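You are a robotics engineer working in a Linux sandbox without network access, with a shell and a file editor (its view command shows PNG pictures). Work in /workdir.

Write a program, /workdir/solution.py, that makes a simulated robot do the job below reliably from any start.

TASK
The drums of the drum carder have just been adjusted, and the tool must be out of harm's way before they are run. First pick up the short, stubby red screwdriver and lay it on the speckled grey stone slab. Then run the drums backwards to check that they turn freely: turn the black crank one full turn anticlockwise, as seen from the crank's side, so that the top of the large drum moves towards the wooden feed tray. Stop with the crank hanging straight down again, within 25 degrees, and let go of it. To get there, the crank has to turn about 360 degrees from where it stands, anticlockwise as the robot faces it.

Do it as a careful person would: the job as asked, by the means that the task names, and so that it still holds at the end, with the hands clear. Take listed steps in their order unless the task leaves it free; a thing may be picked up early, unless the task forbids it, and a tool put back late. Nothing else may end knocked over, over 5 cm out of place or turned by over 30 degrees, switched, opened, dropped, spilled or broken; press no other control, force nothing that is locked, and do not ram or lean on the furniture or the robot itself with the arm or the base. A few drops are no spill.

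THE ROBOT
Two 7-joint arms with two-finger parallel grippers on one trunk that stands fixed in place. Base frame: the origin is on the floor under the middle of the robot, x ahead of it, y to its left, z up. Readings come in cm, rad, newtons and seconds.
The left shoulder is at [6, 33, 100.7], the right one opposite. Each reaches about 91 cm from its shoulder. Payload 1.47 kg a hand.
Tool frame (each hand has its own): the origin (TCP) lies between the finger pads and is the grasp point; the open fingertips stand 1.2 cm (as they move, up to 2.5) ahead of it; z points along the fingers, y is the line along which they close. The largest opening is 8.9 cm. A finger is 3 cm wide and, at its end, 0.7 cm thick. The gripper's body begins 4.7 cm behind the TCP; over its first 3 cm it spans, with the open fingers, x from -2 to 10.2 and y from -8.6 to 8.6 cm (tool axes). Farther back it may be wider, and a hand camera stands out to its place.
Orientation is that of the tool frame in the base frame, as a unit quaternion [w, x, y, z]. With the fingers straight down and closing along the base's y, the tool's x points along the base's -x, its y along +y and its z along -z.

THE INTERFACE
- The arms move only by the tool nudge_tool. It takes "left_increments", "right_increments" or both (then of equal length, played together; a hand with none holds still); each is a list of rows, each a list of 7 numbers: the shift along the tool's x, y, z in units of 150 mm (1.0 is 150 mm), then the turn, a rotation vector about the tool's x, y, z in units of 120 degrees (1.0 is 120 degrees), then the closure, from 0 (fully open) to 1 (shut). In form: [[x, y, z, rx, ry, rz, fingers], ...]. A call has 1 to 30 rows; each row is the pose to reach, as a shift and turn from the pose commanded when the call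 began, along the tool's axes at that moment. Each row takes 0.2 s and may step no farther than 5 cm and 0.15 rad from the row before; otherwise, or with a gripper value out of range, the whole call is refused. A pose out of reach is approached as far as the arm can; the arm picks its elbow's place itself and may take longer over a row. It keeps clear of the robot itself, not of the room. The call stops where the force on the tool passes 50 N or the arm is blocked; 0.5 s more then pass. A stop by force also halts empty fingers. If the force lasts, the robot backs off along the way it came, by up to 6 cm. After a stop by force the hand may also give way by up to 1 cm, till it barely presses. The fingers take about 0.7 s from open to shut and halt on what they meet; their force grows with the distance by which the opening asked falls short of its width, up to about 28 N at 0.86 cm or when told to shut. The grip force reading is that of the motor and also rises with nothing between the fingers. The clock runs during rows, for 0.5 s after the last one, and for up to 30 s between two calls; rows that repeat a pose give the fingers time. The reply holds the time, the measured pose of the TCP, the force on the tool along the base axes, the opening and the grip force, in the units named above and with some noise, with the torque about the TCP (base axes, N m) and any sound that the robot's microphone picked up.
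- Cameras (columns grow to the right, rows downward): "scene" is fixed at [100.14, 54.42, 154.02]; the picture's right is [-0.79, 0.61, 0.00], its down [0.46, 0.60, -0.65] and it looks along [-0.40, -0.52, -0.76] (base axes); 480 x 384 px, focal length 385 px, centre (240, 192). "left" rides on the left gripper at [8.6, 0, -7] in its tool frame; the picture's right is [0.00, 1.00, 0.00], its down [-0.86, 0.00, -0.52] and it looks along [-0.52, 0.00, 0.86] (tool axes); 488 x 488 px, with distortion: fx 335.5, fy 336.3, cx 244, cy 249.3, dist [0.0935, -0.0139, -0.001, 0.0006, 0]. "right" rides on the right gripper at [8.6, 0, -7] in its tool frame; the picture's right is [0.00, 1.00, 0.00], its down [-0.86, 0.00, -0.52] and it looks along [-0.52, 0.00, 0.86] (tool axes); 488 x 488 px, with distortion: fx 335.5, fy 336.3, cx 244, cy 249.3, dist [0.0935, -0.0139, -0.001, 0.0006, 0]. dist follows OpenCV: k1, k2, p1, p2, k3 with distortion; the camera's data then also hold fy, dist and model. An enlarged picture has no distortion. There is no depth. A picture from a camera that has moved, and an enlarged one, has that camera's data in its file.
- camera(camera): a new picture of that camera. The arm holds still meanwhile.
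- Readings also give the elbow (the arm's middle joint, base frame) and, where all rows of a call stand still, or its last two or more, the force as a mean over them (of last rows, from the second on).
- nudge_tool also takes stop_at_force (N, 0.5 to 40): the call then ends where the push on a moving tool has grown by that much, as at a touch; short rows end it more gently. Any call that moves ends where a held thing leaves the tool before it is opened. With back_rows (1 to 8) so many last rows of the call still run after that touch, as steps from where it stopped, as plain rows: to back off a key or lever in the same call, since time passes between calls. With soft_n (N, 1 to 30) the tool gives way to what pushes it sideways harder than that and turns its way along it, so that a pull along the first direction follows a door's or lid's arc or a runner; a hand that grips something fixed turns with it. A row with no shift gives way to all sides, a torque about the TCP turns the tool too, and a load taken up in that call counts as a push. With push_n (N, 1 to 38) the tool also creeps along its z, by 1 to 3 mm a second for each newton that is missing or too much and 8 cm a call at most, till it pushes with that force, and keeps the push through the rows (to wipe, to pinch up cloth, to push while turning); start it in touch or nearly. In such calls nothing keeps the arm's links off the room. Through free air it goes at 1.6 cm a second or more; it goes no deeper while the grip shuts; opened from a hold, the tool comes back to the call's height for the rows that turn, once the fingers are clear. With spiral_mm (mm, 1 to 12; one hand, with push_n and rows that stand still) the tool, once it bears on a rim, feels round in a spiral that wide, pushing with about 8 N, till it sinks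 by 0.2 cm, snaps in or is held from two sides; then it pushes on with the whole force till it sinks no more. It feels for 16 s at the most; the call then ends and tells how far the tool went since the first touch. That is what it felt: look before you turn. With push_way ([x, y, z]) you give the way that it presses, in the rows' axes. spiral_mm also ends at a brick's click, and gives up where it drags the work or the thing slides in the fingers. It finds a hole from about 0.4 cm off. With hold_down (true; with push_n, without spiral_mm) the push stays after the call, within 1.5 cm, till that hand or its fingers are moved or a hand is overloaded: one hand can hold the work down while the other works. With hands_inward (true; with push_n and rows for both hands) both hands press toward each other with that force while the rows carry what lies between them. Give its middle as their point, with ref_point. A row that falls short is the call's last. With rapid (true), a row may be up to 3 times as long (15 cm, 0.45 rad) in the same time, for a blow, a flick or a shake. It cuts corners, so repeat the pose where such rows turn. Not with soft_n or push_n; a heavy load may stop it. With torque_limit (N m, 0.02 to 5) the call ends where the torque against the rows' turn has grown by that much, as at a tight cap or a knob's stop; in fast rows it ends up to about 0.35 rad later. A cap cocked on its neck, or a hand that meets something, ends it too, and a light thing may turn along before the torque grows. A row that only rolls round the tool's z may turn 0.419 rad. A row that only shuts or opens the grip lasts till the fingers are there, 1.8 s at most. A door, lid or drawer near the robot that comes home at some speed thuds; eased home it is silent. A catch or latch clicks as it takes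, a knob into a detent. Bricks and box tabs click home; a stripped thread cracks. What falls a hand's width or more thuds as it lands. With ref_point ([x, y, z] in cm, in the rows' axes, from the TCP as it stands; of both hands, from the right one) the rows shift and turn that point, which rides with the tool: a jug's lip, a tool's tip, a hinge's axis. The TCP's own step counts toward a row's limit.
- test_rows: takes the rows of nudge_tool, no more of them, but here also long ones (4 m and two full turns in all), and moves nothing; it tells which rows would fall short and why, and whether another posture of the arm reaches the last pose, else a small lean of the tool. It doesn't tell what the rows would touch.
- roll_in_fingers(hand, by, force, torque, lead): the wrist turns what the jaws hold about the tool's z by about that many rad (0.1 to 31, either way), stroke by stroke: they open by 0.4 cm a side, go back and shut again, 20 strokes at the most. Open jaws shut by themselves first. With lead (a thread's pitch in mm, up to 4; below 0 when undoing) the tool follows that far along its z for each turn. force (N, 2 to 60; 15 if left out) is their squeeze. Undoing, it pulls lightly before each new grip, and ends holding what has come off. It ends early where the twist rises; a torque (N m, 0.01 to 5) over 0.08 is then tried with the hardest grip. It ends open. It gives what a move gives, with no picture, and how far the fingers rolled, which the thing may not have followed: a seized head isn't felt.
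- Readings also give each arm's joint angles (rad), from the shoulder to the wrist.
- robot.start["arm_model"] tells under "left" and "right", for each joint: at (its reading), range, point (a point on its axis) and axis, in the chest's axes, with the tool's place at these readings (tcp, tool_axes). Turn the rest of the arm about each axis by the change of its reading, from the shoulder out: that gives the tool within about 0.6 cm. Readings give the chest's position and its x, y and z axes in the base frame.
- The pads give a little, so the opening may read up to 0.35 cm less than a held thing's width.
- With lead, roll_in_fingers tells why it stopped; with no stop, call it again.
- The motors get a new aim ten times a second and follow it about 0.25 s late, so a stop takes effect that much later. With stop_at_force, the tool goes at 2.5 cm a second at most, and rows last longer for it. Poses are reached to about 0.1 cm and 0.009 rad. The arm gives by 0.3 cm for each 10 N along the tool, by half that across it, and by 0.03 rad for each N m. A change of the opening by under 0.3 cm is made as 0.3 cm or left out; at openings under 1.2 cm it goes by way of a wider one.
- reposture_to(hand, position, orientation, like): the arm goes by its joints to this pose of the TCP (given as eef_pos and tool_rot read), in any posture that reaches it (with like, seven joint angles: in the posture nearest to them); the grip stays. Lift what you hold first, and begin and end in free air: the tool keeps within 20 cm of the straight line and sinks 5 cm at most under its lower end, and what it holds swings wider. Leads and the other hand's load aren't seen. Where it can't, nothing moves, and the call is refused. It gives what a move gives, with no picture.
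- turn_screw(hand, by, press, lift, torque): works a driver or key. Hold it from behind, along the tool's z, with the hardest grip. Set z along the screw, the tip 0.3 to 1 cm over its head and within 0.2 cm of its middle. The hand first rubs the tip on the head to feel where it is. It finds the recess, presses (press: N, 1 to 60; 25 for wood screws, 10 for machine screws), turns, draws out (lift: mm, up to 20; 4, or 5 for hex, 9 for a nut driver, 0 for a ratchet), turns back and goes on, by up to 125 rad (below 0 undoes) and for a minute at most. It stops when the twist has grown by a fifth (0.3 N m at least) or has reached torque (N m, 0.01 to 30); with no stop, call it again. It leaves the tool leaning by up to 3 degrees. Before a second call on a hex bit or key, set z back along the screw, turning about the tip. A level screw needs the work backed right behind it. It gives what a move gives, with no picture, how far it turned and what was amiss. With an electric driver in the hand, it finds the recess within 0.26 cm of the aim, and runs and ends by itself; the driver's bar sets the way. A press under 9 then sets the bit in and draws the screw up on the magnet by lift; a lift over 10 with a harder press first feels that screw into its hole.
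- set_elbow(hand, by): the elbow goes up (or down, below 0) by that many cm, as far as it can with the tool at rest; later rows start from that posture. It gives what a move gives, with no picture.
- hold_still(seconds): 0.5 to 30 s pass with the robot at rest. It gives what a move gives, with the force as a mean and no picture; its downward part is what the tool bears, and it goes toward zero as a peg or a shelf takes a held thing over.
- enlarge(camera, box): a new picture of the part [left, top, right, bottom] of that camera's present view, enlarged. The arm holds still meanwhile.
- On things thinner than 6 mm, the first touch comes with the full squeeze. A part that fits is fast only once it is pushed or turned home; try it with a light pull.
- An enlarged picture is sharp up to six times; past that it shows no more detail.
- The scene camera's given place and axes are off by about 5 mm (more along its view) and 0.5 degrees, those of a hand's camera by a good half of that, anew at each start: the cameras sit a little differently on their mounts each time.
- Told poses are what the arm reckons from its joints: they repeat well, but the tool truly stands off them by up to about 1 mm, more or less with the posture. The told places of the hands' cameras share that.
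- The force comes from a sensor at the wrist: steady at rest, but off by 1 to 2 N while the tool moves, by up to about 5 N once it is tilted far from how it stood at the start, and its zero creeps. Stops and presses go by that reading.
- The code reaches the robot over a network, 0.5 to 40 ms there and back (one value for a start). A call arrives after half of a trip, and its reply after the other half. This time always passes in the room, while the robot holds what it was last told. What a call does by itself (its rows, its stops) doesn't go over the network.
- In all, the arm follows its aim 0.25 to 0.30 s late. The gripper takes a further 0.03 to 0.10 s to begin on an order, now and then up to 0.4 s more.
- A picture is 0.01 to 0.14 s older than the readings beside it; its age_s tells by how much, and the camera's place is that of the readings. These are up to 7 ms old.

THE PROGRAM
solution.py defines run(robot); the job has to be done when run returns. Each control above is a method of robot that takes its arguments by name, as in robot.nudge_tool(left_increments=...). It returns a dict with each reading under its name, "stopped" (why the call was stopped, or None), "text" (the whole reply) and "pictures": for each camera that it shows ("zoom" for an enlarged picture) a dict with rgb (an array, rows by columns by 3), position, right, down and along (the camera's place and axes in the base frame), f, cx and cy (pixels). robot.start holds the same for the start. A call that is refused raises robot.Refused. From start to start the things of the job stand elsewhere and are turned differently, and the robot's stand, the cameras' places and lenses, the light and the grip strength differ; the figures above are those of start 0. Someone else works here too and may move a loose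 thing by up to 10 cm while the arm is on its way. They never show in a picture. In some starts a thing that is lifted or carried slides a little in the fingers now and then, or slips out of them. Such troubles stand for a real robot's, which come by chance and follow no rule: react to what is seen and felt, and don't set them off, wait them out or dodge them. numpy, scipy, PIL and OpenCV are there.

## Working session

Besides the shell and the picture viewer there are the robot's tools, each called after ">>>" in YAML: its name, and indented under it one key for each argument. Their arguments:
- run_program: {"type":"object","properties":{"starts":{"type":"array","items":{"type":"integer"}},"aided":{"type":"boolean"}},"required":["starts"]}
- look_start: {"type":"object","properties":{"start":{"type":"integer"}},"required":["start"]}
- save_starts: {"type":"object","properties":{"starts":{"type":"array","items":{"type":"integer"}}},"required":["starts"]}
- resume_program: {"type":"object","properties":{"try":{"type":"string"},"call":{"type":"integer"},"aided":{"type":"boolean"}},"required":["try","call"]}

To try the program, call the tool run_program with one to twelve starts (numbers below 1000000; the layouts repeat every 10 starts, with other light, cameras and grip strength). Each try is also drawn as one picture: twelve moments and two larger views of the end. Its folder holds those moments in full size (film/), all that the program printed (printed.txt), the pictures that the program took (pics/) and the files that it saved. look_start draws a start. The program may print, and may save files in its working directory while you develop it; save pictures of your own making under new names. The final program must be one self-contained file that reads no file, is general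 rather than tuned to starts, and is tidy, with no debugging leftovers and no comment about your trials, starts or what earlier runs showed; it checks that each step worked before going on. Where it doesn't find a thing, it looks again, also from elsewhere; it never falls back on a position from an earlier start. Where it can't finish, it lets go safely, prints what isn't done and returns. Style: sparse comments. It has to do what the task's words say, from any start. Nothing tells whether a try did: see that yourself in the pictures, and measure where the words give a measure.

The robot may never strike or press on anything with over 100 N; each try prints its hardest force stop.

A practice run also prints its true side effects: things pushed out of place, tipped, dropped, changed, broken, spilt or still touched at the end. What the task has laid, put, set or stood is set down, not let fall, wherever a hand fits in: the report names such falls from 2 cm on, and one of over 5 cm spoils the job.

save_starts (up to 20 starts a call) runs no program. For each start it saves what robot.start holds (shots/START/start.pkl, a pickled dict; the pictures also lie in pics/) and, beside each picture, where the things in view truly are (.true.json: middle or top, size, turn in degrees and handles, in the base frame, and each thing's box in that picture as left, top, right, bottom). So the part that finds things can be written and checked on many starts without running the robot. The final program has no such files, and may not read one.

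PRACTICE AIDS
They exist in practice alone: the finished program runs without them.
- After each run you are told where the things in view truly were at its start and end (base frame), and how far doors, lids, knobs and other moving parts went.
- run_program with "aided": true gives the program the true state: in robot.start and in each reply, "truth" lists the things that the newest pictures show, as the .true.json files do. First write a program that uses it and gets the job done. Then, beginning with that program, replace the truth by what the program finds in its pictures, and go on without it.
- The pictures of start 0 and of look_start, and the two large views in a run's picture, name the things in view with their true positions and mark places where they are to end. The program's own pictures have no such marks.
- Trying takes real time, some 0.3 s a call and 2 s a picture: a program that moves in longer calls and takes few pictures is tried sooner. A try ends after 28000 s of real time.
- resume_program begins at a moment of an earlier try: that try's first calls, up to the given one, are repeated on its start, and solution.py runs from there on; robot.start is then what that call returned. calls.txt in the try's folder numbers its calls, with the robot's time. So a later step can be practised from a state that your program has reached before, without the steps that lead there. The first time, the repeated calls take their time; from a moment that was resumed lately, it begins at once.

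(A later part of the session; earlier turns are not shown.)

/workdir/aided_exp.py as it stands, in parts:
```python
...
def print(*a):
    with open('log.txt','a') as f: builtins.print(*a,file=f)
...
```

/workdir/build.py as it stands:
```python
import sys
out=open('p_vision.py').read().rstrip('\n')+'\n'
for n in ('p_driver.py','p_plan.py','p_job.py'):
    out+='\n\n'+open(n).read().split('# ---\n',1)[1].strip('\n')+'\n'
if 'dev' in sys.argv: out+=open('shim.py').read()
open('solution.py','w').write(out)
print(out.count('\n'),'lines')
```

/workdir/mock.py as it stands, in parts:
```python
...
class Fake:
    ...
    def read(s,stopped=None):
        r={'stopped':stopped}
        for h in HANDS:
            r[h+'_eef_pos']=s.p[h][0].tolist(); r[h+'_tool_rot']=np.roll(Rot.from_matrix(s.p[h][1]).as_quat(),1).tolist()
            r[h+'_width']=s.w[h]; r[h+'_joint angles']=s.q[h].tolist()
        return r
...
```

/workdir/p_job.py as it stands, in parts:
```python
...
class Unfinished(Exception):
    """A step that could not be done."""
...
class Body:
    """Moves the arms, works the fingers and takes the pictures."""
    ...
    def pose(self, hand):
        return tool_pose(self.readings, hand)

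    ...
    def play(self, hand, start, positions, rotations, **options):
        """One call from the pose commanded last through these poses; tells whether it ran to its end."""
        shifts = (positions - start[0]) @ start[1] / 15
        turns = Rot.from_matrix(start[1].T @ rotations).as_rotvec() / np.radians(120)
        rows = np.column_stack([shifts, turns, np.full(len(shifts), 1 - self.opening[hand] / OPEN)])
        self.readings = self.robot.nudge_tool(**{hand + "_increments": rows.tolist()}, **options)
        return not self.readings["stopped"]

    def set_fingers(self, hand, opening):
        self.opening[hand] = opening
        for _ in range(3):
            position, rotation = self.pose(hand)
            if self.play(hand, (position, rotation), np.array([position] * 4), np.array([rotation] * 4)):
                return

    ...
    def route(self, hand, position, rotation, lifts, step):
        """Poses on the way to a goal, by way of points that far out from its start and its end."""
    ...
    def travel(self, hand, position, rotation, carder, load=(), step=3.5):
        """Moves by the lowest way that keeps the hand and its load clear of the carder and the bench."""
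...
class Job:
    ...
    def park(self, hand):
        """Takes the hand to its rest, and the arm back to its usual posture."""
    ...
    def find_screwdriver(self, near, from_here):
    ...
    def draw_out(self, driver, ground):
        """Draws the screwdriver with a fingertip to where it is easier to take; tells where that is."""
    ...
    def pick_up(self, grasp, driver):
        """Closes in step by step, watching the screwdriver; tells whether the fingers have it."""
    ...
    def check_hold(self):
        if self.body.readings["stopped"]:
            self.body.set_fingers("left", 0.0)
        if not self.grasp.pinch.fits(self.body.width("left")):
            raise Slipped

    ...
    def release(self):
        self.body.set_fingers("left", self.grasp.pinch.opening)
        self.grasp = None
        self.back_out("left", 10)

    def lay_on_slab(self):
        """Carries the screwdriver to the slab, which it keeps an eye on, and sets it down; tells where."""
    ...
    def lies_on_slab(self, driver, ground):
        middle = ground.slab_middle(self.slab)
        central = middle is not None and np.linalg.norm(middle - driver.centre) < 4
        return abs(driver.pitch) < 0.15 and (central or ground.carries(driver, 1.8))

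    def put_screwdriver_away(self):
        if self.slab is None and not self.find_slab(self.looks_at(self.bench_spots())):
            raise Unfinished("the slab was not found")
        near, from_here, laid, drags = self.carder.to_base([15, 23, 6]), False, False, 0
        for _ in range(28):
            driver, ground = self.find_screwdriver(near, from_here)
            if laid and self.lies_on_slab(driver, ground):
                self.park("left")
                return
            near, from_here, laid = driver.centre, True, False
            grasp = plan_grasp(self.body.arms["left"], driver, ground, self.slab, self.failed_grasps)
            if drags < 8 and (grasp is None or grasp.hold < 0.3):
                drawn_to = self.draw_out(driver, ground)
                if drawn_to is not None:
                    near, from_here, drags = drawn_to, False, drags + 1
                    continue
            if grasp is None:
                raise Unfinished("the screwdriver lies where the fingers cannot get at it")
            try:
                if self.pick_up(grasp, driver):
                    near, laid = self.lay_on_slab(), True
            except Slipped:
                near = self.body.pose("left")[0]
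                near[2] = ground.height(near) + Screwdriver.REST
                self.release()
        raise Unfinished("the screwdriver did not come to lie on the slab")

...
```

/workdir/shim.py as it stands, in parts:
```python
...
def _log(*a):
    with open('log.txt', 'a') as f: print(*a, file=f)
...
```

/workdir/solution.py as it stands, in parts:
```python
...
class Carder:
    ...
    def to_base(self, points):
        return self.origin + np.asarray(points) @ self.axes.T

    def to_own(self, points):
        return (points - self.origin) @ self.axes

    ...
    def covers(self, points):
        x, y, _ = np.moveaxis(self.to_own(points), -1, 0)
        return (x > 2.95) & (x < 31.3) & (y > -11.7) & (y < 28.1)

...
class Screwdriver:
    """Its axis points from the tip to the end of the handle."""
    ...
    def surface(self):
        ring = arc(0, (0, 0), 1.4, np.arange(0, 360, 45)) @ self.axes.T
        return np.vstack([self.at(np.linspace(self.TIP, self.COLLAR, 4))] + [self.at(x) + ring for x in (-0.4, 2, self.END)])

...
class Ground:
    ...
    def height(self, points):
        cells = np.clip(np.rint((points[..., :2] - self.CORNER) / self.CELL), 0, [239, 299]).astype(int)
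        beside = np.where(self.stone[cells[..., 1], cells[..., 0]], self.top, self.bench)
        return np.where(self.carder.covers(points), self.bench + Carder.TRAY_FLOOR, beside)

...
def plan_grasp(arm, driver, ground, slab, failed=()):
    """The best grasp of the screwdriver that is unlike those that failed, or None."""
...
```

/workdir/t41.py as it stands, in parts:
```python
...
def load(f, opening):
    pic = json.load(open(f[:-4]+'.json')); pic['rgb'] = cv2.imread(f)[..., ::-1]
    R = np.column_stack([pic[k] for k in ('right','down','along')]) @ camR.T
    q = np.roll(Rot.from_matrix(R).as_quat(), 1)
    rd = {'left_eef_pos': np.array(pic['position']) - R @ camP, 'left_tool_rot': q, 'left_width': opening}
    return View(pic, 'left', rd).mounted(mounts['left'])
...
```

```bash
cd /workdir && python3 - <<'E'
import pickle, numpy as np
np.set_printoptions(precision=1, suppress=True)
R=pickle.load(open('t42.pkl','rb'))
for r in R:
    if r['tilt']>2 or r['wall']<0.1 or r['gr']<0.1 or r['ef']>0.6 or r['gap']>1.2:
        print(r['f'][5:], 'tilt',r['tilt'],' '.join(f"{k} {r[k]:.2f}" for k in ('c','lc','ef','el','gap','pitch','wall','gr')), r['own'])
F=[r for r in R if r['tilt']<=2]
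print(np.percentile([r['gap'] for r in F],[50,90,99]), np.percentile([r['el'] for r in F],[50,90,99]),np.percentile([r['lc']/r['c'] for r in F],[1,10,50]))
E
```

```text
009_start1/v05.pkl tilt 0 c 0.32 lc 0.31 ef 0.33 el 0.43 gap 1.45 pitch -14.66 wall 1.11 gr 1.33 [10.5 22.   6. ]
009_start1/v11.pkl tilt 0 c 0.18 lc 0.17 ef 0.09 el 0.22 gap 1.42 pitch -13.24 wall 19.09 gr 1.33 [-15.3  44.3   3. ]
010_start100/v01.pkl tilt 0 c 0.17 lc 0.21 ef 0.27 el 1.23 gap 2.69 pitch 14.07 wall 3.34 gr 1.33 [15.5 23.2  5.7]
010_start100/v05.pkl tilt 0 c 0.36 lc 0.36 ef 0.08 el 1.16 gap 2.25 pitch 11.50 wall 2.02 gr 1.33 [21.3 20.1  5.9]
010_start100/v07.pkl tilt 0 c 0.48 lc 0.38 ef 0.08 el 1.72 gap 2.81 pitch 11.76 wall 3.39 gr 1.33 [14.  22.9  5.9]
010_start100/v08.pkl tilt 0 c 0.11 lc 0.08 ef 0.09 el 0.18 gap 1.22 pitch 11.40 wall 3.25 gr 1.33 [14.  22.9  5.9]
010_start103/v02.pkl tilt 0 c 0.13 lc 0.11 ef 0.17 el 0.75 gap 1.76 pitch 12.68 wall 3.37 gr 1.33 [15.4 23.1  6. ]
010_start103/v03.pkl tilt 0 c 0.11 lc 0.10 ef 0.17 el 0.65 gap 1.66 pitch 12.76 wall 3.39 gr 1.33 [15.4 23.1  6. ]
010_start103/v04.pkl tilt 0 c 0.09 lc 0.08 ef 0.16 el 0.53 gap 1.39 pitch 11.07 wall 3.41 gr 1.33 [15.4 23.1  6. ]
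010_start103/v08.pkl tilt 0 c 0.07 lc 0.08 ef 0.17 el 0.42 gap 1.26 pitch 10.98 wall 13.40 gr 1.33 [-15.   25.2   3. ]
010_start109/v02.pkl tilt 0 c 0.13 lc 0.13 ef 0.21 el 0.68 gap 2.04 pitch 16.48 wall 3.26 gr 1.33 [15.2 23.3  5.9]
010_start109/v03.pkl tilt 0 c 0.12 lc 0.14 ef 0.12 el 0.74 gap 2.06 pitch 15.34 wall 3.26 gr 1.33 [15.2 23.3  5.9]
010_start109/v04.pkl tilt 0 c 0.10 lc 0.12 ef 0.07 el 0.64 gap 1.94 pitch 14.90 wall 3.26 gr 1.33 [15.2 23.3  5.9]
010_start109/v09.pkl tilt 0 c 0.09 lc 0.11 ef 0.13 el 0.51 gap 1.84 pitch 15.49 wall 17.22 gr 1.33 [-12.5  46.7   2.9]
010_start110/v02.pkl tilt 0 c 0.14 lc 0.13 ef 0.08 el 0.86 gap 2.16 pitch 15.81 wall 3.34 gr 1.33 [15.4 23.2  6. ]
010_start110/v04.pkl tilt 0 c 0.11 lc 0.11 ef 0.07 el 0.57 gap 1.51 pitch 11.67 wall 3.39 gr 1.33 [15.4 23.2  6. ]
010_start110/v08.pkl tilt 0 c 0.08 lc 0.11 ef 0.08 el 0.43 gap 1.28 pitch 10.74 wall 19.88 gr 1.33 [-16.3  43.6   3. ]
010_start114/v04.pkl tilt 0 c 0.21 lc 0.19 ef 0.08 el 0.08 gap 1.33 pitch -14.31 wall 0.18 gr 1.33 [ 9.5 19.4  6. ]
010_start119/v02.pkl tilt 0 c 0.15 lc 0.14 ef 0.14 el 0.93 gap 2.32 pitch 16.32 wall 3.39 gr 1.33 [15.3 23.3  5.9]
010_start119/v03.pkl tilt 0 c 0.11 lc 0.14 ef 0.16 el 0.71 gap 1.94 pitch 14.44 wall 3.32 gr 1.33 [15.3 23.3  5.9]
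010_start119/v04.pkl tilt 0 c 0.11 lc 0.15 ef 0.12 el 0.61 gap 1.82 pitch 14.02 wall 3.33 gr 1.33 [15.3 23.3  5.9]
010_start119/v06.pkl tilt 0 c 0.14 lc 0.14 ef 0.17 el 0.78 gap 2.07 pitch 15.37 wall 3.28 gr 1.33 [14.9 23.4  5.9]
010_start119/v07.pkl tilt 0 c 0.13 lc 0.15 ef 0.12 el 0.68 gap 1.87 pitch 13.85 wall 3.25 gr 1.33 [14.9 23.4  5.9]
010_start119/v08.pkl tilt 0 c 0.11 lc 0.14 ef 0.12 el 0.58 gap 1.62 pitch 12.10 wall 3.24 gr 1.33 [14.9 23.4  5.9]
010_start119/v11.pkl tilt 0 c 0.07 lc 0.11 ef 0.05 el 0.35 gap 1.44 pitch 12.33 wall 17.57 gr 1.33 [-13.   46.4   2.9]
010_start122/v02.pkl tilt 0 c 0.09 lc 0.13 ef 0.13 el 0.51 gap 1.44 pitch -10.61 wall 3.34 gr 1.33 [15.3 23.2  6. ]
010_start122/v04.pkl tilt 0 c 0.29 lc 0.75 ef 0.07 el 5.77 gap 14.58 pitch 32.24 wall 2.29 gr 1.33 [21.3 22.5  6. ]
010_start122/v05.pkl tilt 0 c 0.20 lc 0.17 ef 0.10 el 0.98 gap 2.32 pitch 15.82 wall 2.38 gr 1.33 [21.3 22.5  6. ]
010_start122/v06.pkl tilt 0 c 0.14 lc 0.15 ef 0.05 el 0.72 gap 1.95 pitch 14.81 wall 2.31 gr 1.33 [21.3 22.5  6. ]
010_start122/v07.pkl tilt 0 c 0.14 lc 0.14 ef 0.06 el 0.64 gap 1.69 pitch 12.69 wall 2.33 gr 1.33 [21.3 22.5  6. ]
010_start122/v11.pkl tilt 0 c 0.14 lc 0.13 ef 0.05 el 0.84 gap 2.10 pitch 15.27 wall 13.51 gr 1.33 [-15.2  25.7   3. ]
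010_start129/v02.pkl tilt 0 c 0.21 lc 0.15 ef 0.10 el 1.03 gap 2.38 pitch 15.44 wall 3.25 gr 1.33 [15.2 23.4  5.9]
010_start129/v03.pkl tilt 0 c 0.17 lc 0.17 ef 0.11 el 0.81 gap 2.20 pitch 15.83 wall 3.26 gr 1.33 [15.2 23.4  5.9]
012_start114/v01.pkl tilt 0 c 0.18 lc 0.14 ef 0.15 el 1.31 gap 2.26 pitch 11.72 wall 0.25 gr 1.33 [ 9.5 19.4  6. ]
012_start114/v06.pkl tilt 0 c 0.51 lc 0.43 ef 3.92 el 2.45 gap 11.35 pitch -21.34 wall 2.63 gr 1.33 [12.8 22.6  5.9]
012_start114/v07.pkl tilt 0 c 1.03 lc 0.42 ef 5.25 el 2.81 gap 14.07 pitch 1.10 wall 1.91 gr 1.33 [12.8 22.6  5.9]
012_start114/v08.pkl tilt 0 c 1.01 lc 0.50 ef 5.29 el 2.36 gap 11.61 pitch -38.92 wall -0.50 gr 1.33 [20.2 21.3  5.9]
012_start114/v14.pkl tilt 0 c 0.37 lc 0.38 ef 0.15 el 0.68 gap 1.37 pitch 6.29 wall 3.31 gr 1.33 [14.8 23.   5.8]
012_start114/v16.pkl tilt 0 c 0.85 lc 0.88 ef 0.25 el 2.92 gap 4.11 pitch 13.29 wall 3.99 gr 1.33 [14.9 22.8  5.8]
013_start100/v02.pkl tilt 0 c 0.14 lc 0.13 ef 0.06 el 0.71 gap 2.15 pitch 16.28 wall 3.32 gr 1.33 [15.4 23.2  5.9]
013_start100/v03.pkl tilt 0 c 0.11 lc 0.12 ef 0.06 el 0.57 gap 1.81 pitch 13.98 wall 3.34 gr 1.33 [15.4 23.2  5.9]
013_start139/v05.pkl tilt 0 c 0.19 lc 0.18 ef 0.13 el 0.81 gap 2.27 pitch 16.27 wall 3.37 gr 1.33 [14.5 22.9  5.8]
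013_start139/v06.pkl tilt 0 c 0.19 lc 0.18 ef 0.12 el 0.61 gap 1.85 pitch 13.53 wall 3.41 gr 1.33 [14.5 22.9  5.8]
013_start139/v07.pkl tilt 0 c 0.19 lc 0.20 ef 0.12 el 0.63 gap 1.97 pitch 14.64 wall 3.41 gr 1.33 [14.5 22.9  5.8]
013_start149/v02.pkl tilt 0 c 0.17 lc 0.15 ef 0.32 el 0.69 gap 1.80 pitch 15.53 wall 3.23 gr 1.33 [15.4 23.4  6.1]
013_start149/v03.pkl tilt 0 c 0.15 lc 0.15 ef 0.18 el 0.66 gap 1.75 pitch 14.34 wall 3.20 gr 1.33 [15.4 23.4  6.1]
013_start149/v09.pkl tilt 0 c 0.09 lc 0.11 ef 0.14 el 0.64 gap 1.62 pitch 13.15 wall 17.18 gr 1.33 [-12.4  46.7   3.1]
013_start44/v02.pkl tilt 0 c 0.10 lc 0.09 ef 0.11 el 0.36 gap 1.31 pitch 10.95 wall 3.29 gr 1.33 [15.2 23.4  5.9]
013_start44/v05.pkl tilt 0 c 0.10 lc 0.11 ef 0.12 el 0.65 gap 1.43 pitch -9.93 wall 19.35 gr 1.33 [-15.6  52.5   2.9]
017_start10/v01.pkl tilt 0 c 0.37 lc 0.10 ef 1.42 el 0.18 gap 1.57 pitch -3.62 wall 3.22 gr 1.33 [15.3 23.2  4.6]
017_start11/v05.pkl tilt 120 c 0.12 lc 0.10 ef 0.08 el 0.96 gap 2.68 pitch -19.55 wall 11.33 gr 1.33 [-10.9  32.7   1.4]
017_start11/v06.pkl tilt 120 c 0.12 lc 0.06 ef 0.08 el 0.54 gap 0.98 pitch -4.48 wall 11.35 gr 1.33 [-10.9  32.7   1.4]
017_start11/v07.pkl tilt 120 c 0.12 lc 0.07 ef 0.09 el 0.47 gap 1.00 pitch -5.48 wall 11.36 gr 1.33 [-10.9  32.7   1.4]
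017_start11/v08.pkl tilt 120 c 0.10 lc 0.06 ef 0.09 el 0.34 gap 0.78 pitch -4.34 wall 11.36 gr 1.33 [-10.9  32.7   1.4]
017_start11/v09.pkl tilt 120 c 0.13 lc 0.06 ef 0.09 el 0.27 gap 0.42 pitch 0.97 wall 11.36 gr 1.33 [-10.9  32.7   1.4]
017_start11/v10.pkl tilt 120 c 0.24 lc 0.14 ef 0.17 el 0.40 gap 0.57 pitch 0.26 wall 11.50 gr -0.27 [-10.9  32.7   1.4]
017_start11/v11.pkl tilt 120 c 0.34 lc 0.25 ef 0.15 el 0.17 gap 0.65 pitch -5.43 wall 11.47 gr 1.33 [-10.9  32.7   1.4]
017_start11/v12.pkl tilt 120 c 0.56 lc 0.51 ef 0.18 el 0.37 gap 0.80 pitch -8.47 wall 11.48 gr 1.33 [-10.9  32.7   1.4]
017_start11/v17.pkl tilt 115 c 1.83 lc 1.14 ef 5.08 el 19.57 gap 18.44 pitch -1.42 wall 19.36 gr 1.33 [-10.3  53.1   4.3]
017_start11/v17.pkl tilt 115 c 1.16 lc 0.52 ef 3.50 el 5.26 gap 15.23 pitch 20.47 wall 16.81 gr 1.33 [-10.3  53.1   4.3]
017_start11/v18.pkl tilt 115 c 1.79 lc 1.12 ef 1.15 el 18.68 gap 19.53 pitch 2.00 wall 16.86 gr 1.33 [-10.2  53.1   3.1]
017_start11/v19.pkl tilt 120 c 0.19 lc 0.14 ef 0.18 el 0.28 gap 0.56 pitch 1.76 wall 16.23 gr 1.33 [-10.2  52.9   3. ]
017_start12/v04.pkl tilt 0 c 0.22 lc 0.74 ef 0.24 el 6.75 gap 15.22 pitch 27.45 wall 2.09 gr 1.33 [21.4 22.7  6.1]
017_start12/v05.pkl tilt 0 c 0.23 lc 0.20 ef 0.28 el 1.04 gap 1.98 pitch 13.40 wall 2.15 gr 1.33 [21.4 22.7  6.1]
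017_start12/v06.pkl tilt 0 c 0.22 lc 0.20 ef 0.25 el 0.80 gap 1.61 pitch 11.80 wall 2.20 gr 1.33 [21.4 22.7  6.1]
017_start12/v07.pkl tilt 0 c 0.20 lc 0.20 ef 0.21 el 0.67 gap 1.52 pitch 11.75 wall 2.20 gr 1.33 [21.4 22.7  6.1]
017_start12/v08.pkl tilt 60 c 0.20 lc 0.12 ef 0.26 el 0.39 gap 1.74 pitch 18.65 wall 1.49 gr 1.33 [12.8 25.2  6.1]
017_start12/v09.pkl tilt 60 c 0.27 lc 0.30 ef 0.16 el 0.15 gap 1.20 pitch -11.22 wall 1.22 gr 1.33 [12.8 25.2  6.1]
017_start12/v10.pkl tilt 60 c 0.23 lc 0.24 ef 0.16 el 0.11 gap 0.70 pitch -5.75 wall 1.18 gr 1.33 [12.8 25.2  6.1]
017_start12/v11.pkl tilt 60 c 0.22 lc 0.25 ef 0.15 el 0.25 gap 1.28 pitch -10.50 wall 1.21 gr 1.33 [12.8 25.2  6.1]
017_start12/v18.pkl tilt 60 c 0.13 lc 0.14 ef 0.16 el 0.19 gap 1.17 pitch 13.05 wall 16.03 gr 1.33 [-17.8  26.7   3.1]
017_start13/v04.pkl tilt 0 c 0.24 lc 0.21 ef 0.15 el 1.06 gap 1.78 pitch 9.53 wall 1.83 gr 1.33 [20.5 19.1  6. ]
017_start13/v14.pkl tilt 0 c 0.17 lc 0.06 ef 0.18 el 0.66 gap 1.22 pitch -5.51 wall 9.88 gr 1.33 [-11.5  24.    3. ]
017_start13/v22.pkl tilt 0 c 0.16 lc 0.06 ef 0.18 el 0.62 gap 1.24 pitch -6.18 wall 9.45 gr 1.33 [-11.   25.9   3. ]
017_start14/v05.pkl tilt 120 c 0.13 lc 0.11 ef 0.09 el 0.12 gap 0.72 pitch 8.24 wall 9.62 gr -0.27 [-0.1 40.6  1.4]
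017_start14/v06.pkl tilt 120 c 0.17 lc 0.28 ef 0.16 el 0.74 gap 1.59 pitch 11.48 wall 9.60 gr -0.27 [-0.1 40.6  1.4]
017_start14/v07.pkl tilt 120 c 0.14 lc 0.12 ef 0.12 el 0.09 gap 0.22 pitch -0.56 wall 9.64 gr -0.27 [-0.1 40.6  1.4]
017_start14/v08.pkl tilt 120 c 0.15 lc 0.14 ef 0.14 el 0.10 gap 0.08 pitch 0.11 wall 9.64 gr -0.27 [-0.1 40.6  1.4]
017_start14/v15.pkl tilt 120 c 0.15 lc 0.14 ef 0.20 el 0.27 gap 0.12 pitch -0.58 wall 17.18 gr 1.33 [-12.3  52.2   3. ]
017_start15/v04.pkl tilt 0 c 0.29 lc 0.84 ef 0.09 el 5.27 gap 13.89 pitch 42.69 wall 2.31 gr 1.33 [21.  20.   5.9]
017_start15/v09.pkl tilt 60 c 0.11 lc 0.08 ef 0.07 el 0.09 gap 1.36 pitch 14.32 wall 12.15 gr 1.33 [-13.8  23.6   2.9]
017_start15/v10.pkl tilt 60 c 0.14 lc 0.14 ef 0.08 el 0.29 gap 0.54 pitch -3.74 wall 12.19 gr 1.33 [-13.8  23.6   2.9]
017_start15/v11.pkl tilt 60 c 0.10 lc 0.10 ef 0.11 el 0.13 gap 0.10 pitch 0.57 wall 12.22 gr 1.33 [-13.8  23.6   2.9]
017_start15/v12.pkl tilt 60 c 0.88 lc 0.08 ef 2.11 el 0.30 gap 2.53 pitch -1.75 wall 13.51 gr 1.33 [-13.8  23.6   2.9]
017_start15/v14.pkl tilt 60 c 1.27 lc 0.19 ef 5.82 el 0.26 gap 11.64 pitch -4.08 wall 5.38 gr 1.33 [-5.1 29.2  7. ]
017_start15/v16.pkl tilt 60 c 1.37 lc 0.07 ef 5.64 el 0.27 gap 11.40 pitch -3.15 wall 16.95 gr 1.33 [-17.9  24.8   6.8]
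017_start15/v17.pkl tilt 60 c 0.16 lc 0.14 ef 0.09 el 0.08 gap 0.61 pitch 5.77 wall 9.32 gr 1.33 [-11.   21.4   2.9]
017_start15/v18.pkl tilt 60 c 0.18 lc 0.13 ef 0.13 el 0.15 gap 1.43 pitch 15.49 wall 9.24 gr 1.33 [-11.   21.4   2.9]
017_start15/v19.pkl tilt 60 c 0.12 lc 0.06 ef 0.07 el 0.57 gap 0.75 pitch -2.88 wall 9.35 gr 1.33 [-11.   21.4   2.9]
017_start15/v20.pkl tilt 60 c 0.09 lc 0.06 ef 0.08 el 0.41 gap 0.58 pitch -2.82 wall 9.30 gr 1.33 [-11.   21.4   2.9]
017_start15/v21.pkl tilt 60 c 0.08 lc 0.06 ef 0.09 el 0.31 gap 0.45 pitch -2.44 wall 9.29 gr 1.33 [-11.   21.4   2.9]
017_start15/v24.pkl tilt 60 c 0.17 lc 0.08 ef 0.07 el 0.79 gap 1.06 pitch -3.99 wall 10.71 gr 1.33 [-12.4  22.7   2.9]
017_start15/v25.pkl tilt 60 c 0.16 lc 0.16 ef 0.07 el 0.11 gap 0.99 pitch 9.56 wall 10.69 gr 1.33 [-12.4  22.7   2.9]
017_start15/v26.pkl tilt 60 c 0.10 lc 0.06 ef 0.07 el 0.27 gap 0.25 pitch -0.60 wall 10.71 gr 1.33 [-12.4  22.7   2.9]
017_start15/v27.pkl tilt 60 c 0.87 lc 0.12 ef 2.10 el 0.31 gap 2.64 pitch -3.66 wall 12.13 gr 1.33 [-12.4  22.7   2.9]
017_start15/v28.pkl tilt 60 c 1.28 lc 0.15 ef 5.71 el 0.21 gap 11.54 pitch -4.39 wall 11.11 gr 1.33 [-11.7  22.    6.9]
017_start15/v30.pkl tilt 60 c 1.32 lc 0.08 ef 5.73 el 0.28 gap 11.61 pitch -3.32 wall 16.26 gr 1.33 [-16.8  24.5   6.9]
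017_start15/v31.pkl tilt 60 c 1.32 lc 0.19 ef 5.85 el 0.24 gap 11.70 pitch -5.36 wall 10.12 gr 1.33 [-10.6  22.1   7. ]
017_start15/v33.pkl tilt 60 c 1.31 lc 0.09 ef 5.75 el 0.22 gap 11.72 pitch 0.52 wall 16.63 gr 1.33 [-17.1  24.6   6.9]
017_start15/v36.pkl tilt 60 c 1.35 lc 0.07 ef 5.77 el 0.31 gap 11.71 pitch -2.42 wall 16.57 gr 1.33 [-16.9  24.5   6.9]
017_start16/v05.pkl tilt 120 c 0.11 lc 0.06 ef 0.08 el 0.48 gap 0.58 pitch -0.69 wall 15.40 gr 1.33 [-17.1  25.8   3. ]
017_start16/v06.pkl tilt 120 c 0.15 lc 0.15 ef 0.09 el 0.30 gap 1.07 pitch 9.81 wall 15.42 gr 1.33 [-17.1  25.8   3. ]
017_start16/v07.pkl tilt 120 c 0.12 lc 0.09 ef 0.11 el 0.10 gap 0.41 pitch 3.42 wall 15.43 gr 1.33 [-17.1  25.8   3. ]
017_start16/v08.pkl tilt 120 c 0.87 lc 0.14 ef 2.13 el 0.21 gap 2.44 pitch -1.97 wall 16.70 gr 1.33 [-17.1  25.8   3. ]
017_start16/v09.pkl tilt 120 c 1.16 lc 0.23 ef 4.09 el 0.14 gap 11.16 pitch -3.60 wall 16.95 gr 1.33 [-20.8  22.3   7. ]
017_start16/v10.pkl tilt 120 c 1.37 lc 0.15 ef 5.85 el 0.18 gap 11.44 pitch -3.40 wall 15.84 gr 1.33 [-15.2  31.1   7. ]
017_start16/v13.pkl tilt 120 c 1.24 lc 0.28 ef 5.79 el 0.21 gap 11.38 pitch -6.49 wall 15.68 gr -0.27 [-16.4  20.    7. ]
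017_start16/v15.pkl tilt 120 c 1.16 lc 0.25 ef 4.08 el 0.13 gap 11.22 pitch -5.25 wall 16.95 gr 1.33 [-20.9  22.6   7. ]
017_start16/v16.pkl tilt 120 c 1.32 lc 0.26 ef 5.59 el 0.53 gap 11.82 pitch -30.06 wall 14.64 gr -0.27 [-15.9  21.5   6.9]
017_start19/v02.pkl tilt 0 c 0.15 lc 0.14 ef 0.06 el 0.92 gap 2.36 pitch 17.10 wall 3.28 gr 1.33 [15.3 23.3  5.9]
017_start19/v04.pkl tilt 0 c 0.11 lc 0.13 ef 0.03 el 0.63 gap 1.79 pitch 13.68 wall 3.30 gr 1.33 [15.3 23.3  5.9]
017_start19/v06.pkl tilt 60 c 0.24 lc 0.23 ef 0.14 el 0.51 gap 0.77 pitch -2.56 wall 11.95 gr 1.33 [-4.  37.8  1.3]
017_start19/v07.pkl tilt 60 c 0.11 lc 0.08 ef 0.05 el 0.61 gap 1.08 pitch -5.70 wall 11.92 gr 1.33 [-4.  37.8  1.3]
017_start19/v08.pkl tilt 60 c 0.09 lc 0.05 ef 0.04 el 0.24 gap 0.32 pitch -0.98 wall 11.91 gr 1.33 [-4.  37.8  1.3]
017_start19/v09.pkl tilt 60 c 0.07 lc 0.06 ef 0.04 el 0.23 gap 0.41 pitch -2.27 wall 11.91 gr 1.33 [-4.  37.8  1.3]
017_start19/v15.pkl tilt 60 c 0.13 lc 0.05 ef 0.07 el 0.56 gap 0.99 pitch -5.15 wall 16.13 gr 1.33 [-9.3 49.3  2.9]
017_start19/v16.pkl tilt 60 c 0.12 lc 0.07 ef 0.02 el 0.23 gap 0.35 pitch 1.48 wall 16.14 gr 1.33 [-9.3 49.3  2.9]
017_start19/v17.pkl tilt 60 c 0.08 lc 0.05 ef 0.04 el 0.31 gap 0.51 pitch -2.41 wall 16.16 gr 1.33 [-9.3 49.3  2.9]
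017_start19/v18.pkl tilt 60 c 0.08 lc 0.06 ef 0.03 el 0.41 gap 0.82 pitch -4.88 wall 16.13 gr 1.33 [-9.3 49.3  2.9]
017_start19/v22.pkl tilt 60 c 0.11 lc 0.07 ef 0.04 el 0.48 gap 0.92 pitch -5.23 wall 17.39 gr 1.33 [-11.5  49.3   2.9]
020_start10/v01.pkl tilt 0 c 0.20 lc 0.08 ef 0.61 el 0.49 gap 1.12 pitch 1.14 wall 2.60 gr 1.33 [15.6 23.8  5.4]
020_start10/v02.pkl tilt 0 c 0.16 lc 0.13 ef 0.33 el 0.66 gap 2.27 pitch 15.45 wall 3.21 gr 1.33 [15.4 23.2  5.7]
020_start10/v04.pkl tilt 0 c 0.14 lc 0.11 ef 0.32 el 0.46 gap 1.84 pitch 12.91 wall 3.24 gr 1.33 [15.4 23.2  5.7]
020_start10/v05.pkl tilt 60 c 0.12 lc 0.10 ef 0.33 el 0.28 gap 0.55 pitch -6.30 wall 1.46 gr 1.33 [11.  24.5  5.7]
020_start10/v06.pkl tilt 60 c 0.15 lc 0.13 ef 0.32 el 0.22 gap 1.12 pitch 7.45 wall 1.49 gr 1.33 [11.  24.5  5.7]
020_start10/v07.pkl tilt 60 c 0.09 lc 0.09 ef 0.32 el 0.20 gap 1.17 pitch 8.27 wall 1.50 gr 1.33 [11.  24.5  5.7]
020_start10/v08.pkl tilt 60 c 0.12 lc 0.10 ef 0.32 el 0.21 gap 1.13 pitch 7.69 wall 1.51 gr 1.33 [11.  24.5  5.7]
020_start10/v17.pkl tilt 60 c 0.07 lc 0.09 ef 0.33 el 0.16 gap 0.98 pitch 7.12 wall 19.18 gr 1.33 [-15.8  40.6   2.7]
020_start15/v05.pkl tilt 60 c 0.16 lc 0.08 ef 0.57 el 0.19 gap 1.51 pitch -9.40 wall -0.53 gr 1.33 [ 6.5 24.8  6.5]
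020_start15/v06.pkl tilt 60 c 0.30 lc 0.05 ef 0.56 el 0.26 gap 1.26 pitch -5.25 wall -0.56 gr 1.33 [ 6.5 24.8  6.5]
020_start15/v07.pkl tilt 60 c 0.43 lc 0.31 ef 0.57 el 0.13 gap 0.58 pitch -1.45 wall -0.55 gr 1.33 [ 6.5 24.8  6.5]
020_start15/v08.pkl tilt 60 c 0.55 lc 0.48 ef 0.58 el 0.08 gap 1.44 pitch -10.11 wall -0.55 gr 1.33 [ 6.5 24.8  6.5]
020_start15/v09.pkl tilt 60 c 0.22 lc 0.06 ef 0.56 el 0.61 gap 2.20 pitch -12.26 wall -0.56 gr 1.33 [ 6.2 24.6  6.5]
020_start15/v10.pkl tilt 60 c 0.26 lc 0.06 ef 0.59 el 0.23 gap 1.18 pitch -4.38 wall -0.57 gr 1.33 [ 6.2 24.6  6.5]
020_start15/v11.pkl tilt 60 c 0.49 lc 0.35 ef 0.61 el 0.09 gap 0.84 pitch -3.61 wall -0.56 gr 1.33 [ 6.2 24.6  6.5]
020_start15/v12.pkl tilt 60 c 0.46 lc 0.40 ef 0.62 el 0.13 gap 1.66 pitch -12.82 wall -0.55 gr 1.33 [ 6.2 24.6  6.5]
020_start15/v13.pkl tilt 60 c 0.21 lc 0.06 ef 0.57 el 0.62 gap 2.38 pitch -14.21 wall -0.54 gr 1.33 [ 6.2 24.5  6.5]
020_start15/v14.pkl tilt 6 c 0.05 lc 0.05 ef 0.47 el 0.52 gap 0.76 pitch 8.27 wall -0.52 gr 1.33 [ 6.9 23.8  6.4]
020_start15/v15.pkl tilt 6 c 0.25 lc 0.09 ef 0.47 el 0.05 gap 0.71 pitch 2.46 wall -0.51 gr 1.33 [ 6.9 23.8  6.4]
020_start15/v16.pkl tilt 6 c 0.30 lc 0.13 ef 0.47 el 0.20 gap 1.37 pitch -8.30 wall -0.51 gr 1.33 [ 6.9 23.8  6.4]
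020_start15/v17.pkl tilt 6 c 0.23 lc 0.07 ef 0.47 el 0.55 gap 2.09 pitch -12.81 wall -0.51 gr 1.33 [ 6.9 23.8  6.4]
020_start15/v18.pkl tilt 6 c 0.22 lc 0.06 ef 0.46 el 0.36 gap 1.66 pitch -10.01 wall -0.51 gr 1.33 [ 6.9 23.8  6.4]
020_start15/v19.pkl tilt 6 c 0.32 lc 0.15 ef 0.49 el 0.07 gap 0.60 pitch 1.02 wall -0.55 gr 1.33 [ 6.9 23.8  6.4]
020_start15/v20.pkl tilt 6 c 0.47 lc 0.40 ef 0.47 el 0.41 gap 1.99 pitch -13.34 wall -0.53 gr 1.33 [ 6.9 23.8  6.4]
020_start15/v27.pkl tilt 0 c 0.11 lc 0.10 ef 0.08 el 0.17 gap 1.38 pitch 13.87 wall 16.40 gr 1.33 [-15.7  22.6   2.9]
020_start16/v08.pkl tilt 0 c 0.87 lc 0.18 ef 2.16 el 0.17 gap 2.37 pitch -1.14 wall 16.78 gr 1.33 [-17.1  22.7   3. ]
020_start16/v09.pkl tilt 0 c 1.40 lc 0.44 ef 5.80 el 0.33 gap 11.69 pitch -24.81 wall 16.95 gr -0.27 [-20.9  22.4   7.1]
020_start16/v10.pkl tilt 0 c 1.37 lc 0.20 ef 5.79 el 0.10 gap 11.49 pitch -4.13 wall 16.95 gr -0.27 [-24.9  18.8   7.1]
020_start16/v11.pkl tilt 0 c 1.39 lc 0.41 ef 5.68 el 0.14 gap 11.37 pitch -3.23 wall 16.95 gr -0.27 [-21.   20.4   7. ]
020_start16/v12.pkl tilt 1 c 1.12 lc 0.41 ef 4.29 el 0.12 gap 13.25 pitch -3.49 wall 15.99 gr -0.27 [-21.   20.4   4.3]
020_start16/v13.pkl tilt 0 c 0.84 lc 0.14 ef 2.16 el 0.20 gap 2.55 pitch -3.24 wall 16.95 gr 1.33 [-21.   20.4   3. ]
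020_start16/v14.pkl tilt 0 c 0.13 lc 0.14 ef 0.04 el 0.33 gap 1.32 pitch 12.35 wall 16.95 gr 1.33 [-21.   20.4   3. ]
020_start17/v05.pkl tilt 7 c 0.11 lc 0.08 ef 0.66 el 0.18 gap 1.43 pitch -9.32 wall -0.55 gr 1.33 [ 6.1 24.5  6.6]
020_start17/v06.pkl tilt 7 c 0.27 lc 0.05 ef 0.63 el 0.26 gap 1.27 pitch -5.29 wall -0.56 gr 1.33 [ 6.1 24.5  6.6]
020_start17/v07.pkl tilt 7 c 0.32 lc 0.20 ef 0.63 el 0.20 gap 1.36 pitch -7.46 wall -0.56 gr 1.33 [ 6.1 24.5  6.6]
020_start17/v08.pkl tilt 7 c 0.63 lc 0.62 ef 0.63 el 0.66 gap 0.35 pitch 3.68 wall -0.56 gr 1.33 [ 6.1 24.5  6.6]
020_start17/v12.pkl tilt 8 c 1.14 lc 0.82 ef 4.61 el 0.41 gap 13.41 pitch -21.43 wall 16.95 gr -0.27 [-20.   26.6   4.7]
020_start17/v13.pkl tilt 7 c 1.10 lc 0.75 ef 2.57 el 0.26 gap 3.51 pitch -14.58 wall 16.95 gr 1.33 [-20.   26.6   3.6]
020_start17/v14.pkl tilt 0 c 0.15 lc 0.16 ef 0.10 el 0.39 gap 1.56 pitch 14.36 wall 16.95 gr 1.33 [-20.1  26.6   3. ]
020_start18/v03.pkl tilt 0 c 1.22 lc 0.82 ef 1.15 el 8.10 gap 12.21 pitch -16.47 wall 0.65 gr 1.33 [21.4 19.1  5.9]
020_start18/v04.pkl tilt 0 c 0.34 lc 0.90 ef 0.12 el 1.85 gap 10.43 pitch -40.58 wall 1.88 gr 1.33 [21.4 19.1  5.9]
020_start18/v11.pkl tilt 0 c 0.83 lc 0.13 ef 1.66 el 0.07 gap 1.91 pitch 3.28 wall 9.95 gr -0.27 [-6.4 37.   2.9]
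020_start18/v12.pkl tilt 0 c 0.83 lc 0.13 ef 2.07 el 0.23 gap 2.52 pitch -3.47 wall 10.42 gr 1.33 [-6.4 37.   2.9]
020_start18/v13.pkl tilt 0 c 1.20 lc 0.20 ef 4.00 el 0.20 gap 11.22 pitch -2.10 wall 15.69 gr 1.33 [-12.3  40.7   6.9]
020_start18/v14.pkl tilt 0 c 1.32 lc 0.21 ef 5.64 el 0.19 gap 11.30 pitch -3.37 wall 14.56 gr 1.33 [-6.4 46.5  6.9]
020_start18/v16.pkl tilt 0 c 1.20 lc 0.21 ef 4.77 el 0.16 gap 13.24 pitch -4.35 wall 14.76 gr 1.33 [-12.3  40.6   6.9]
020_start18/v17.pkl tilt 1 c 1.01 lc 0.21 ef 3.19 el 0.12 gap 11.77 pitch -1.19 wall 15.02 gr -0.27 [-12.3  40.7   4.1]
020_start18/v18.pkl tilt 0 c 0.88 lc 0.19 ef 1.81 el 0.20 gap 1.87 pitch -0.65 wall 16.57 gr 1.33 [-12.2  40.6   2.9]
020_start61/v09.pkl tilt 0 c 1.23 lc 0.16 ef 5.99 el 0.19 gap 11.88 pitch -4.97 wall 20.84 gr 1.33 [-16.   42.7   7.1]
020_start61/v10.pkl tilt 0 c 1.33 lc 0.16 ef 5.93 el 0.20 gap 11.80 pitch -3.93 wall 21.67 gr 1.33 [-19.8  48.7   7. ]
020_start61/v11.pkl tilt 0 c 1.33 lc 0.11 ef 5.67 el 0.25 gap 11.56 pitch -4.76 wall 21.06 gr 1.33 [-16.4  47.5   6.8]
020_start61/v12.pkl tilt 0 c 1.02 lc 0.14 ef 3.15 el 0.18 gap 11.50 pitch -4.90 wall 18.96 gr -0.27 [-16.4  47.5   4.2]
020_start61/v13.pkl tilt 0 c 0.77 lc 0.20 ef 2.20 el 0.14 gap 2.58 pitch -5.09 wall 21.13 gr 1.33 [-16.4  47.5   2.9]
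029_start7333/v02.pkl tilt 0 c 0.23 lc 0.18 ef 0.45 el 1.46 gap 3.35 pitch 19.90 wall 3.15 gr 1.33 [20.6 20.6  5.9]
029_start7333/v03.pkl tilt 0 c 0.19 lc 0.16 ef 0.19 el 1.09 gap 2.09 pitch 11.55 wall 2.27 gr 1.33 [21.  20.5  5.9]
029_start7333/v05.pkl tilt 0 c 0.29 lc 0.22 ef 0.19 el 1.19 gap 2.44 pitch 14.65 wall 3.92 gr 1.33 [17.9 22.7  5.9]
029_start7333/v06.pkl tilt 0 c 0.29 lc 0.23 ef 0.18 el 0.89 gap 2.03 pitch 13.07 wall 3.93 gr 1.33 [17.9 22.7  5.9]
029_start7333/v07.pkl tilt 0 c 0.27 lc 0.23 ef 0.17 el 0.74 gap 1.86 pitch 12.87 wall 3.91 gr 1.33 [17.9 22.7  5.9]
029_start7333/v08.pkl tilt 0 c 0.29 lc 0.22 ef 0.18 el 1.05 gap 1.60 pitch 6.51 wall 3.68 gr 1.33 [17.3 22.8  5.9]
029_start7333/v09.pkl tilt 0 c 0.31 lc 0.22 ef 0.19 el 1.13 gap 2.21 pitch 12.36 wall 3.67 gr 1.33 [17.3 22.8  5.9]
029_start7333/v10.pkl tilt 0 c 0.27 lc 0.23 ef 0.20 el 0.74 gap 1.70 pitch 11.21 wall 3.65 gr 1.33 [17.3 22.8  5.9]
029_start7333/v11.pkl tilt 0 c 0.24 lc 0.22 ef 0.18 el 0.68 gap 1.78 pitch 12.67 wall 3.65 gr 1.33 [17.3 22.8  5.9]
029_start7333/v15.pkl tilt 0 c 0.17 lc 0.20 ef 0.13 el 0.67 gap 1.82 pitch 12.90 wall 14.43 gr 1.33 [-16.1  25.3   2.9]
031_start7333/v01.pkl tilt 22 c 0.21 lc 0.15 ef 1.49 el 1.25 gap 1.50 pitch -14.62 wall -0.55 gr 1.33 [ 5.4 24.8  7.4]
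031_start7333/v02.pkl tilt 8 c 0.04 lc 0.08 ef 0.66 el 4.19 gap 9.18 pitch 70.11 wall -0.52 gr 1.33 [ 5.8 25.   6.6]
031_start7333/v11.pkl tilt 6 c 0.13 lc 0.06 ef 0.46 el 0.27 gap 1.16 pitch -5.72 wall -0.56 gr 1.33 [ 8.5 23.9  6.4]
031_start7333/v16.pkl tilt 7 c 0.10 lc 0.06 ef 0.55 el 0.23 gap 1.59 pitch -10.21 wall -0.56 gr 1.33 [ 7.2 24.3  6.5]
[ 0.9  2.5 14. ] [0.3 0.9 5.5] [0.1 0.4 0.8]
```

```bash
cd /workdir && python3 - <<'E'
s=open('p_job.py').read()
old=s[s.index("        near, from_here, laid, drags = self.carder"):s.index('        raise Unfinished("the screwdriver did not come to lie on the slab")')]
new='''        near, from_here, laid = self.carder.to_base([15, 23, 6]), False, False
        drags = misses = 0
        for _ in range(50):
            driver, ground = self.find_screwdriver(near, from_here)
            if laid and self.lies_on_slab(driver, ground):
                self.park("left")
                return
            near, from_here, laid = driver.centre, True, False
            grasp = plan_grasp(self.body.arms["left"], driver, ground, self.slab, self.failed_grasps)
            if drags < 8 and (grasp is None or grasp.hold < 0.3 or misses > 1):
                drawn_to = self.draw_out(driver, ground)
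                if drawn_to is not None:
                    near, from_here, drags, misses = drawn_to, False, drags + 1, 0
                    continue
            if grasp is None:
                raise Unfinished("the screwdriver lies where the fingers cannot get at it")
            if not self.pick_up(grasp, driver):
                misses += 1
                continue
            drags = misses = 0
            try:
                near, laid = self.lay_on_slab(), True
            except Slipped:
                near = self.body.pose("left")[0]
                near[2] = ground.height(near) + Screwdriver.REST
                self.release()
'''
open('p_job.py','w').write(s.replace(old,new))
E
diff p_job_v3.py p_job.py
cat > exp6.py <<'E'

_state = {'drops': 0}
_carry = Job.carry
_r = np.random.default_rng()
def _c(self, position, rotation):
    B = self.body
    if _state['drops'] < 3:
        _state['drops'] += 1
        load = (self.grasp.held.surface() - self.grasp.position) @ self.grasp.rotation
        want = _r.uniform(0.5, 7.5)
        mv = Body.move
        def part(s, hand, p, R, lift=(0,0), step=3.5, **o):
            P, Q = s.route(hand, p, R, lift, 0.3)
            C = self.carder.to_own(P + Q @ ((self.grasp.held.centre - self.grasp.position) @ self.grasp.rotation))
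            n = int(np.argmin(abs(C[:, 0] - want))); idx = np.unique(np.linspace(0, n, min(30, n // 4 + 2)).astype(int))
            return s.play(hand, s.pose(hand), P[idx], Q[idx])
        if self.carder.covers(self.grasp.held.centre):
            Body.move = part; B.travel('left', position, rotation, self.carder, load, step=2); Body.move = mv
            _log('FORCED DROP', want, self.carder.to_own(B.pose('left')[0]))
            B.set_fingers('left', 2.0); B.set_fingers('left', 0.0); self.check_hold()
    return _carry(self, position, rotation)
Job.carry = _c
Job.turn_crank = lambda self: None
E
python3 build.py dev && cat exp6.py >> solution.py
```

```text
368,369c368,370
<         near, from_here, laid, drags = self.carder.to_base([15, 23, 6]), False, False, 0
<         for _ in range(28):
---
>         near, from_here, laid = self.carder.to_base([15, 23, 6]), False, False
>         drags = misses = 0
>         for _ in range(50):
376c377
<             if drags < 8 and (grasp is None or grasp.hold < 0.3):
---
>             if drags < 8 and (grasp is None or grasp.hold < 0.3 or misses > 1):
379c380
<                     near, from_here, drags = drawn_to, False, drags + 1
---
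>                     near, from_here, drags, misses = drawn_to, False, drags + 1, 0
382a384,387
>             if not self.pick_up(grasp, driver):
>                 misses += 1
>                 continue
>             drags = misses = 0
384,385c389
<                 if self.pick_up(grasp, driver):
<                     near, laid = self.lay_on_slab(), True
---
>                 near, laid = self.lay_on_slab(), True
1304 lines
```

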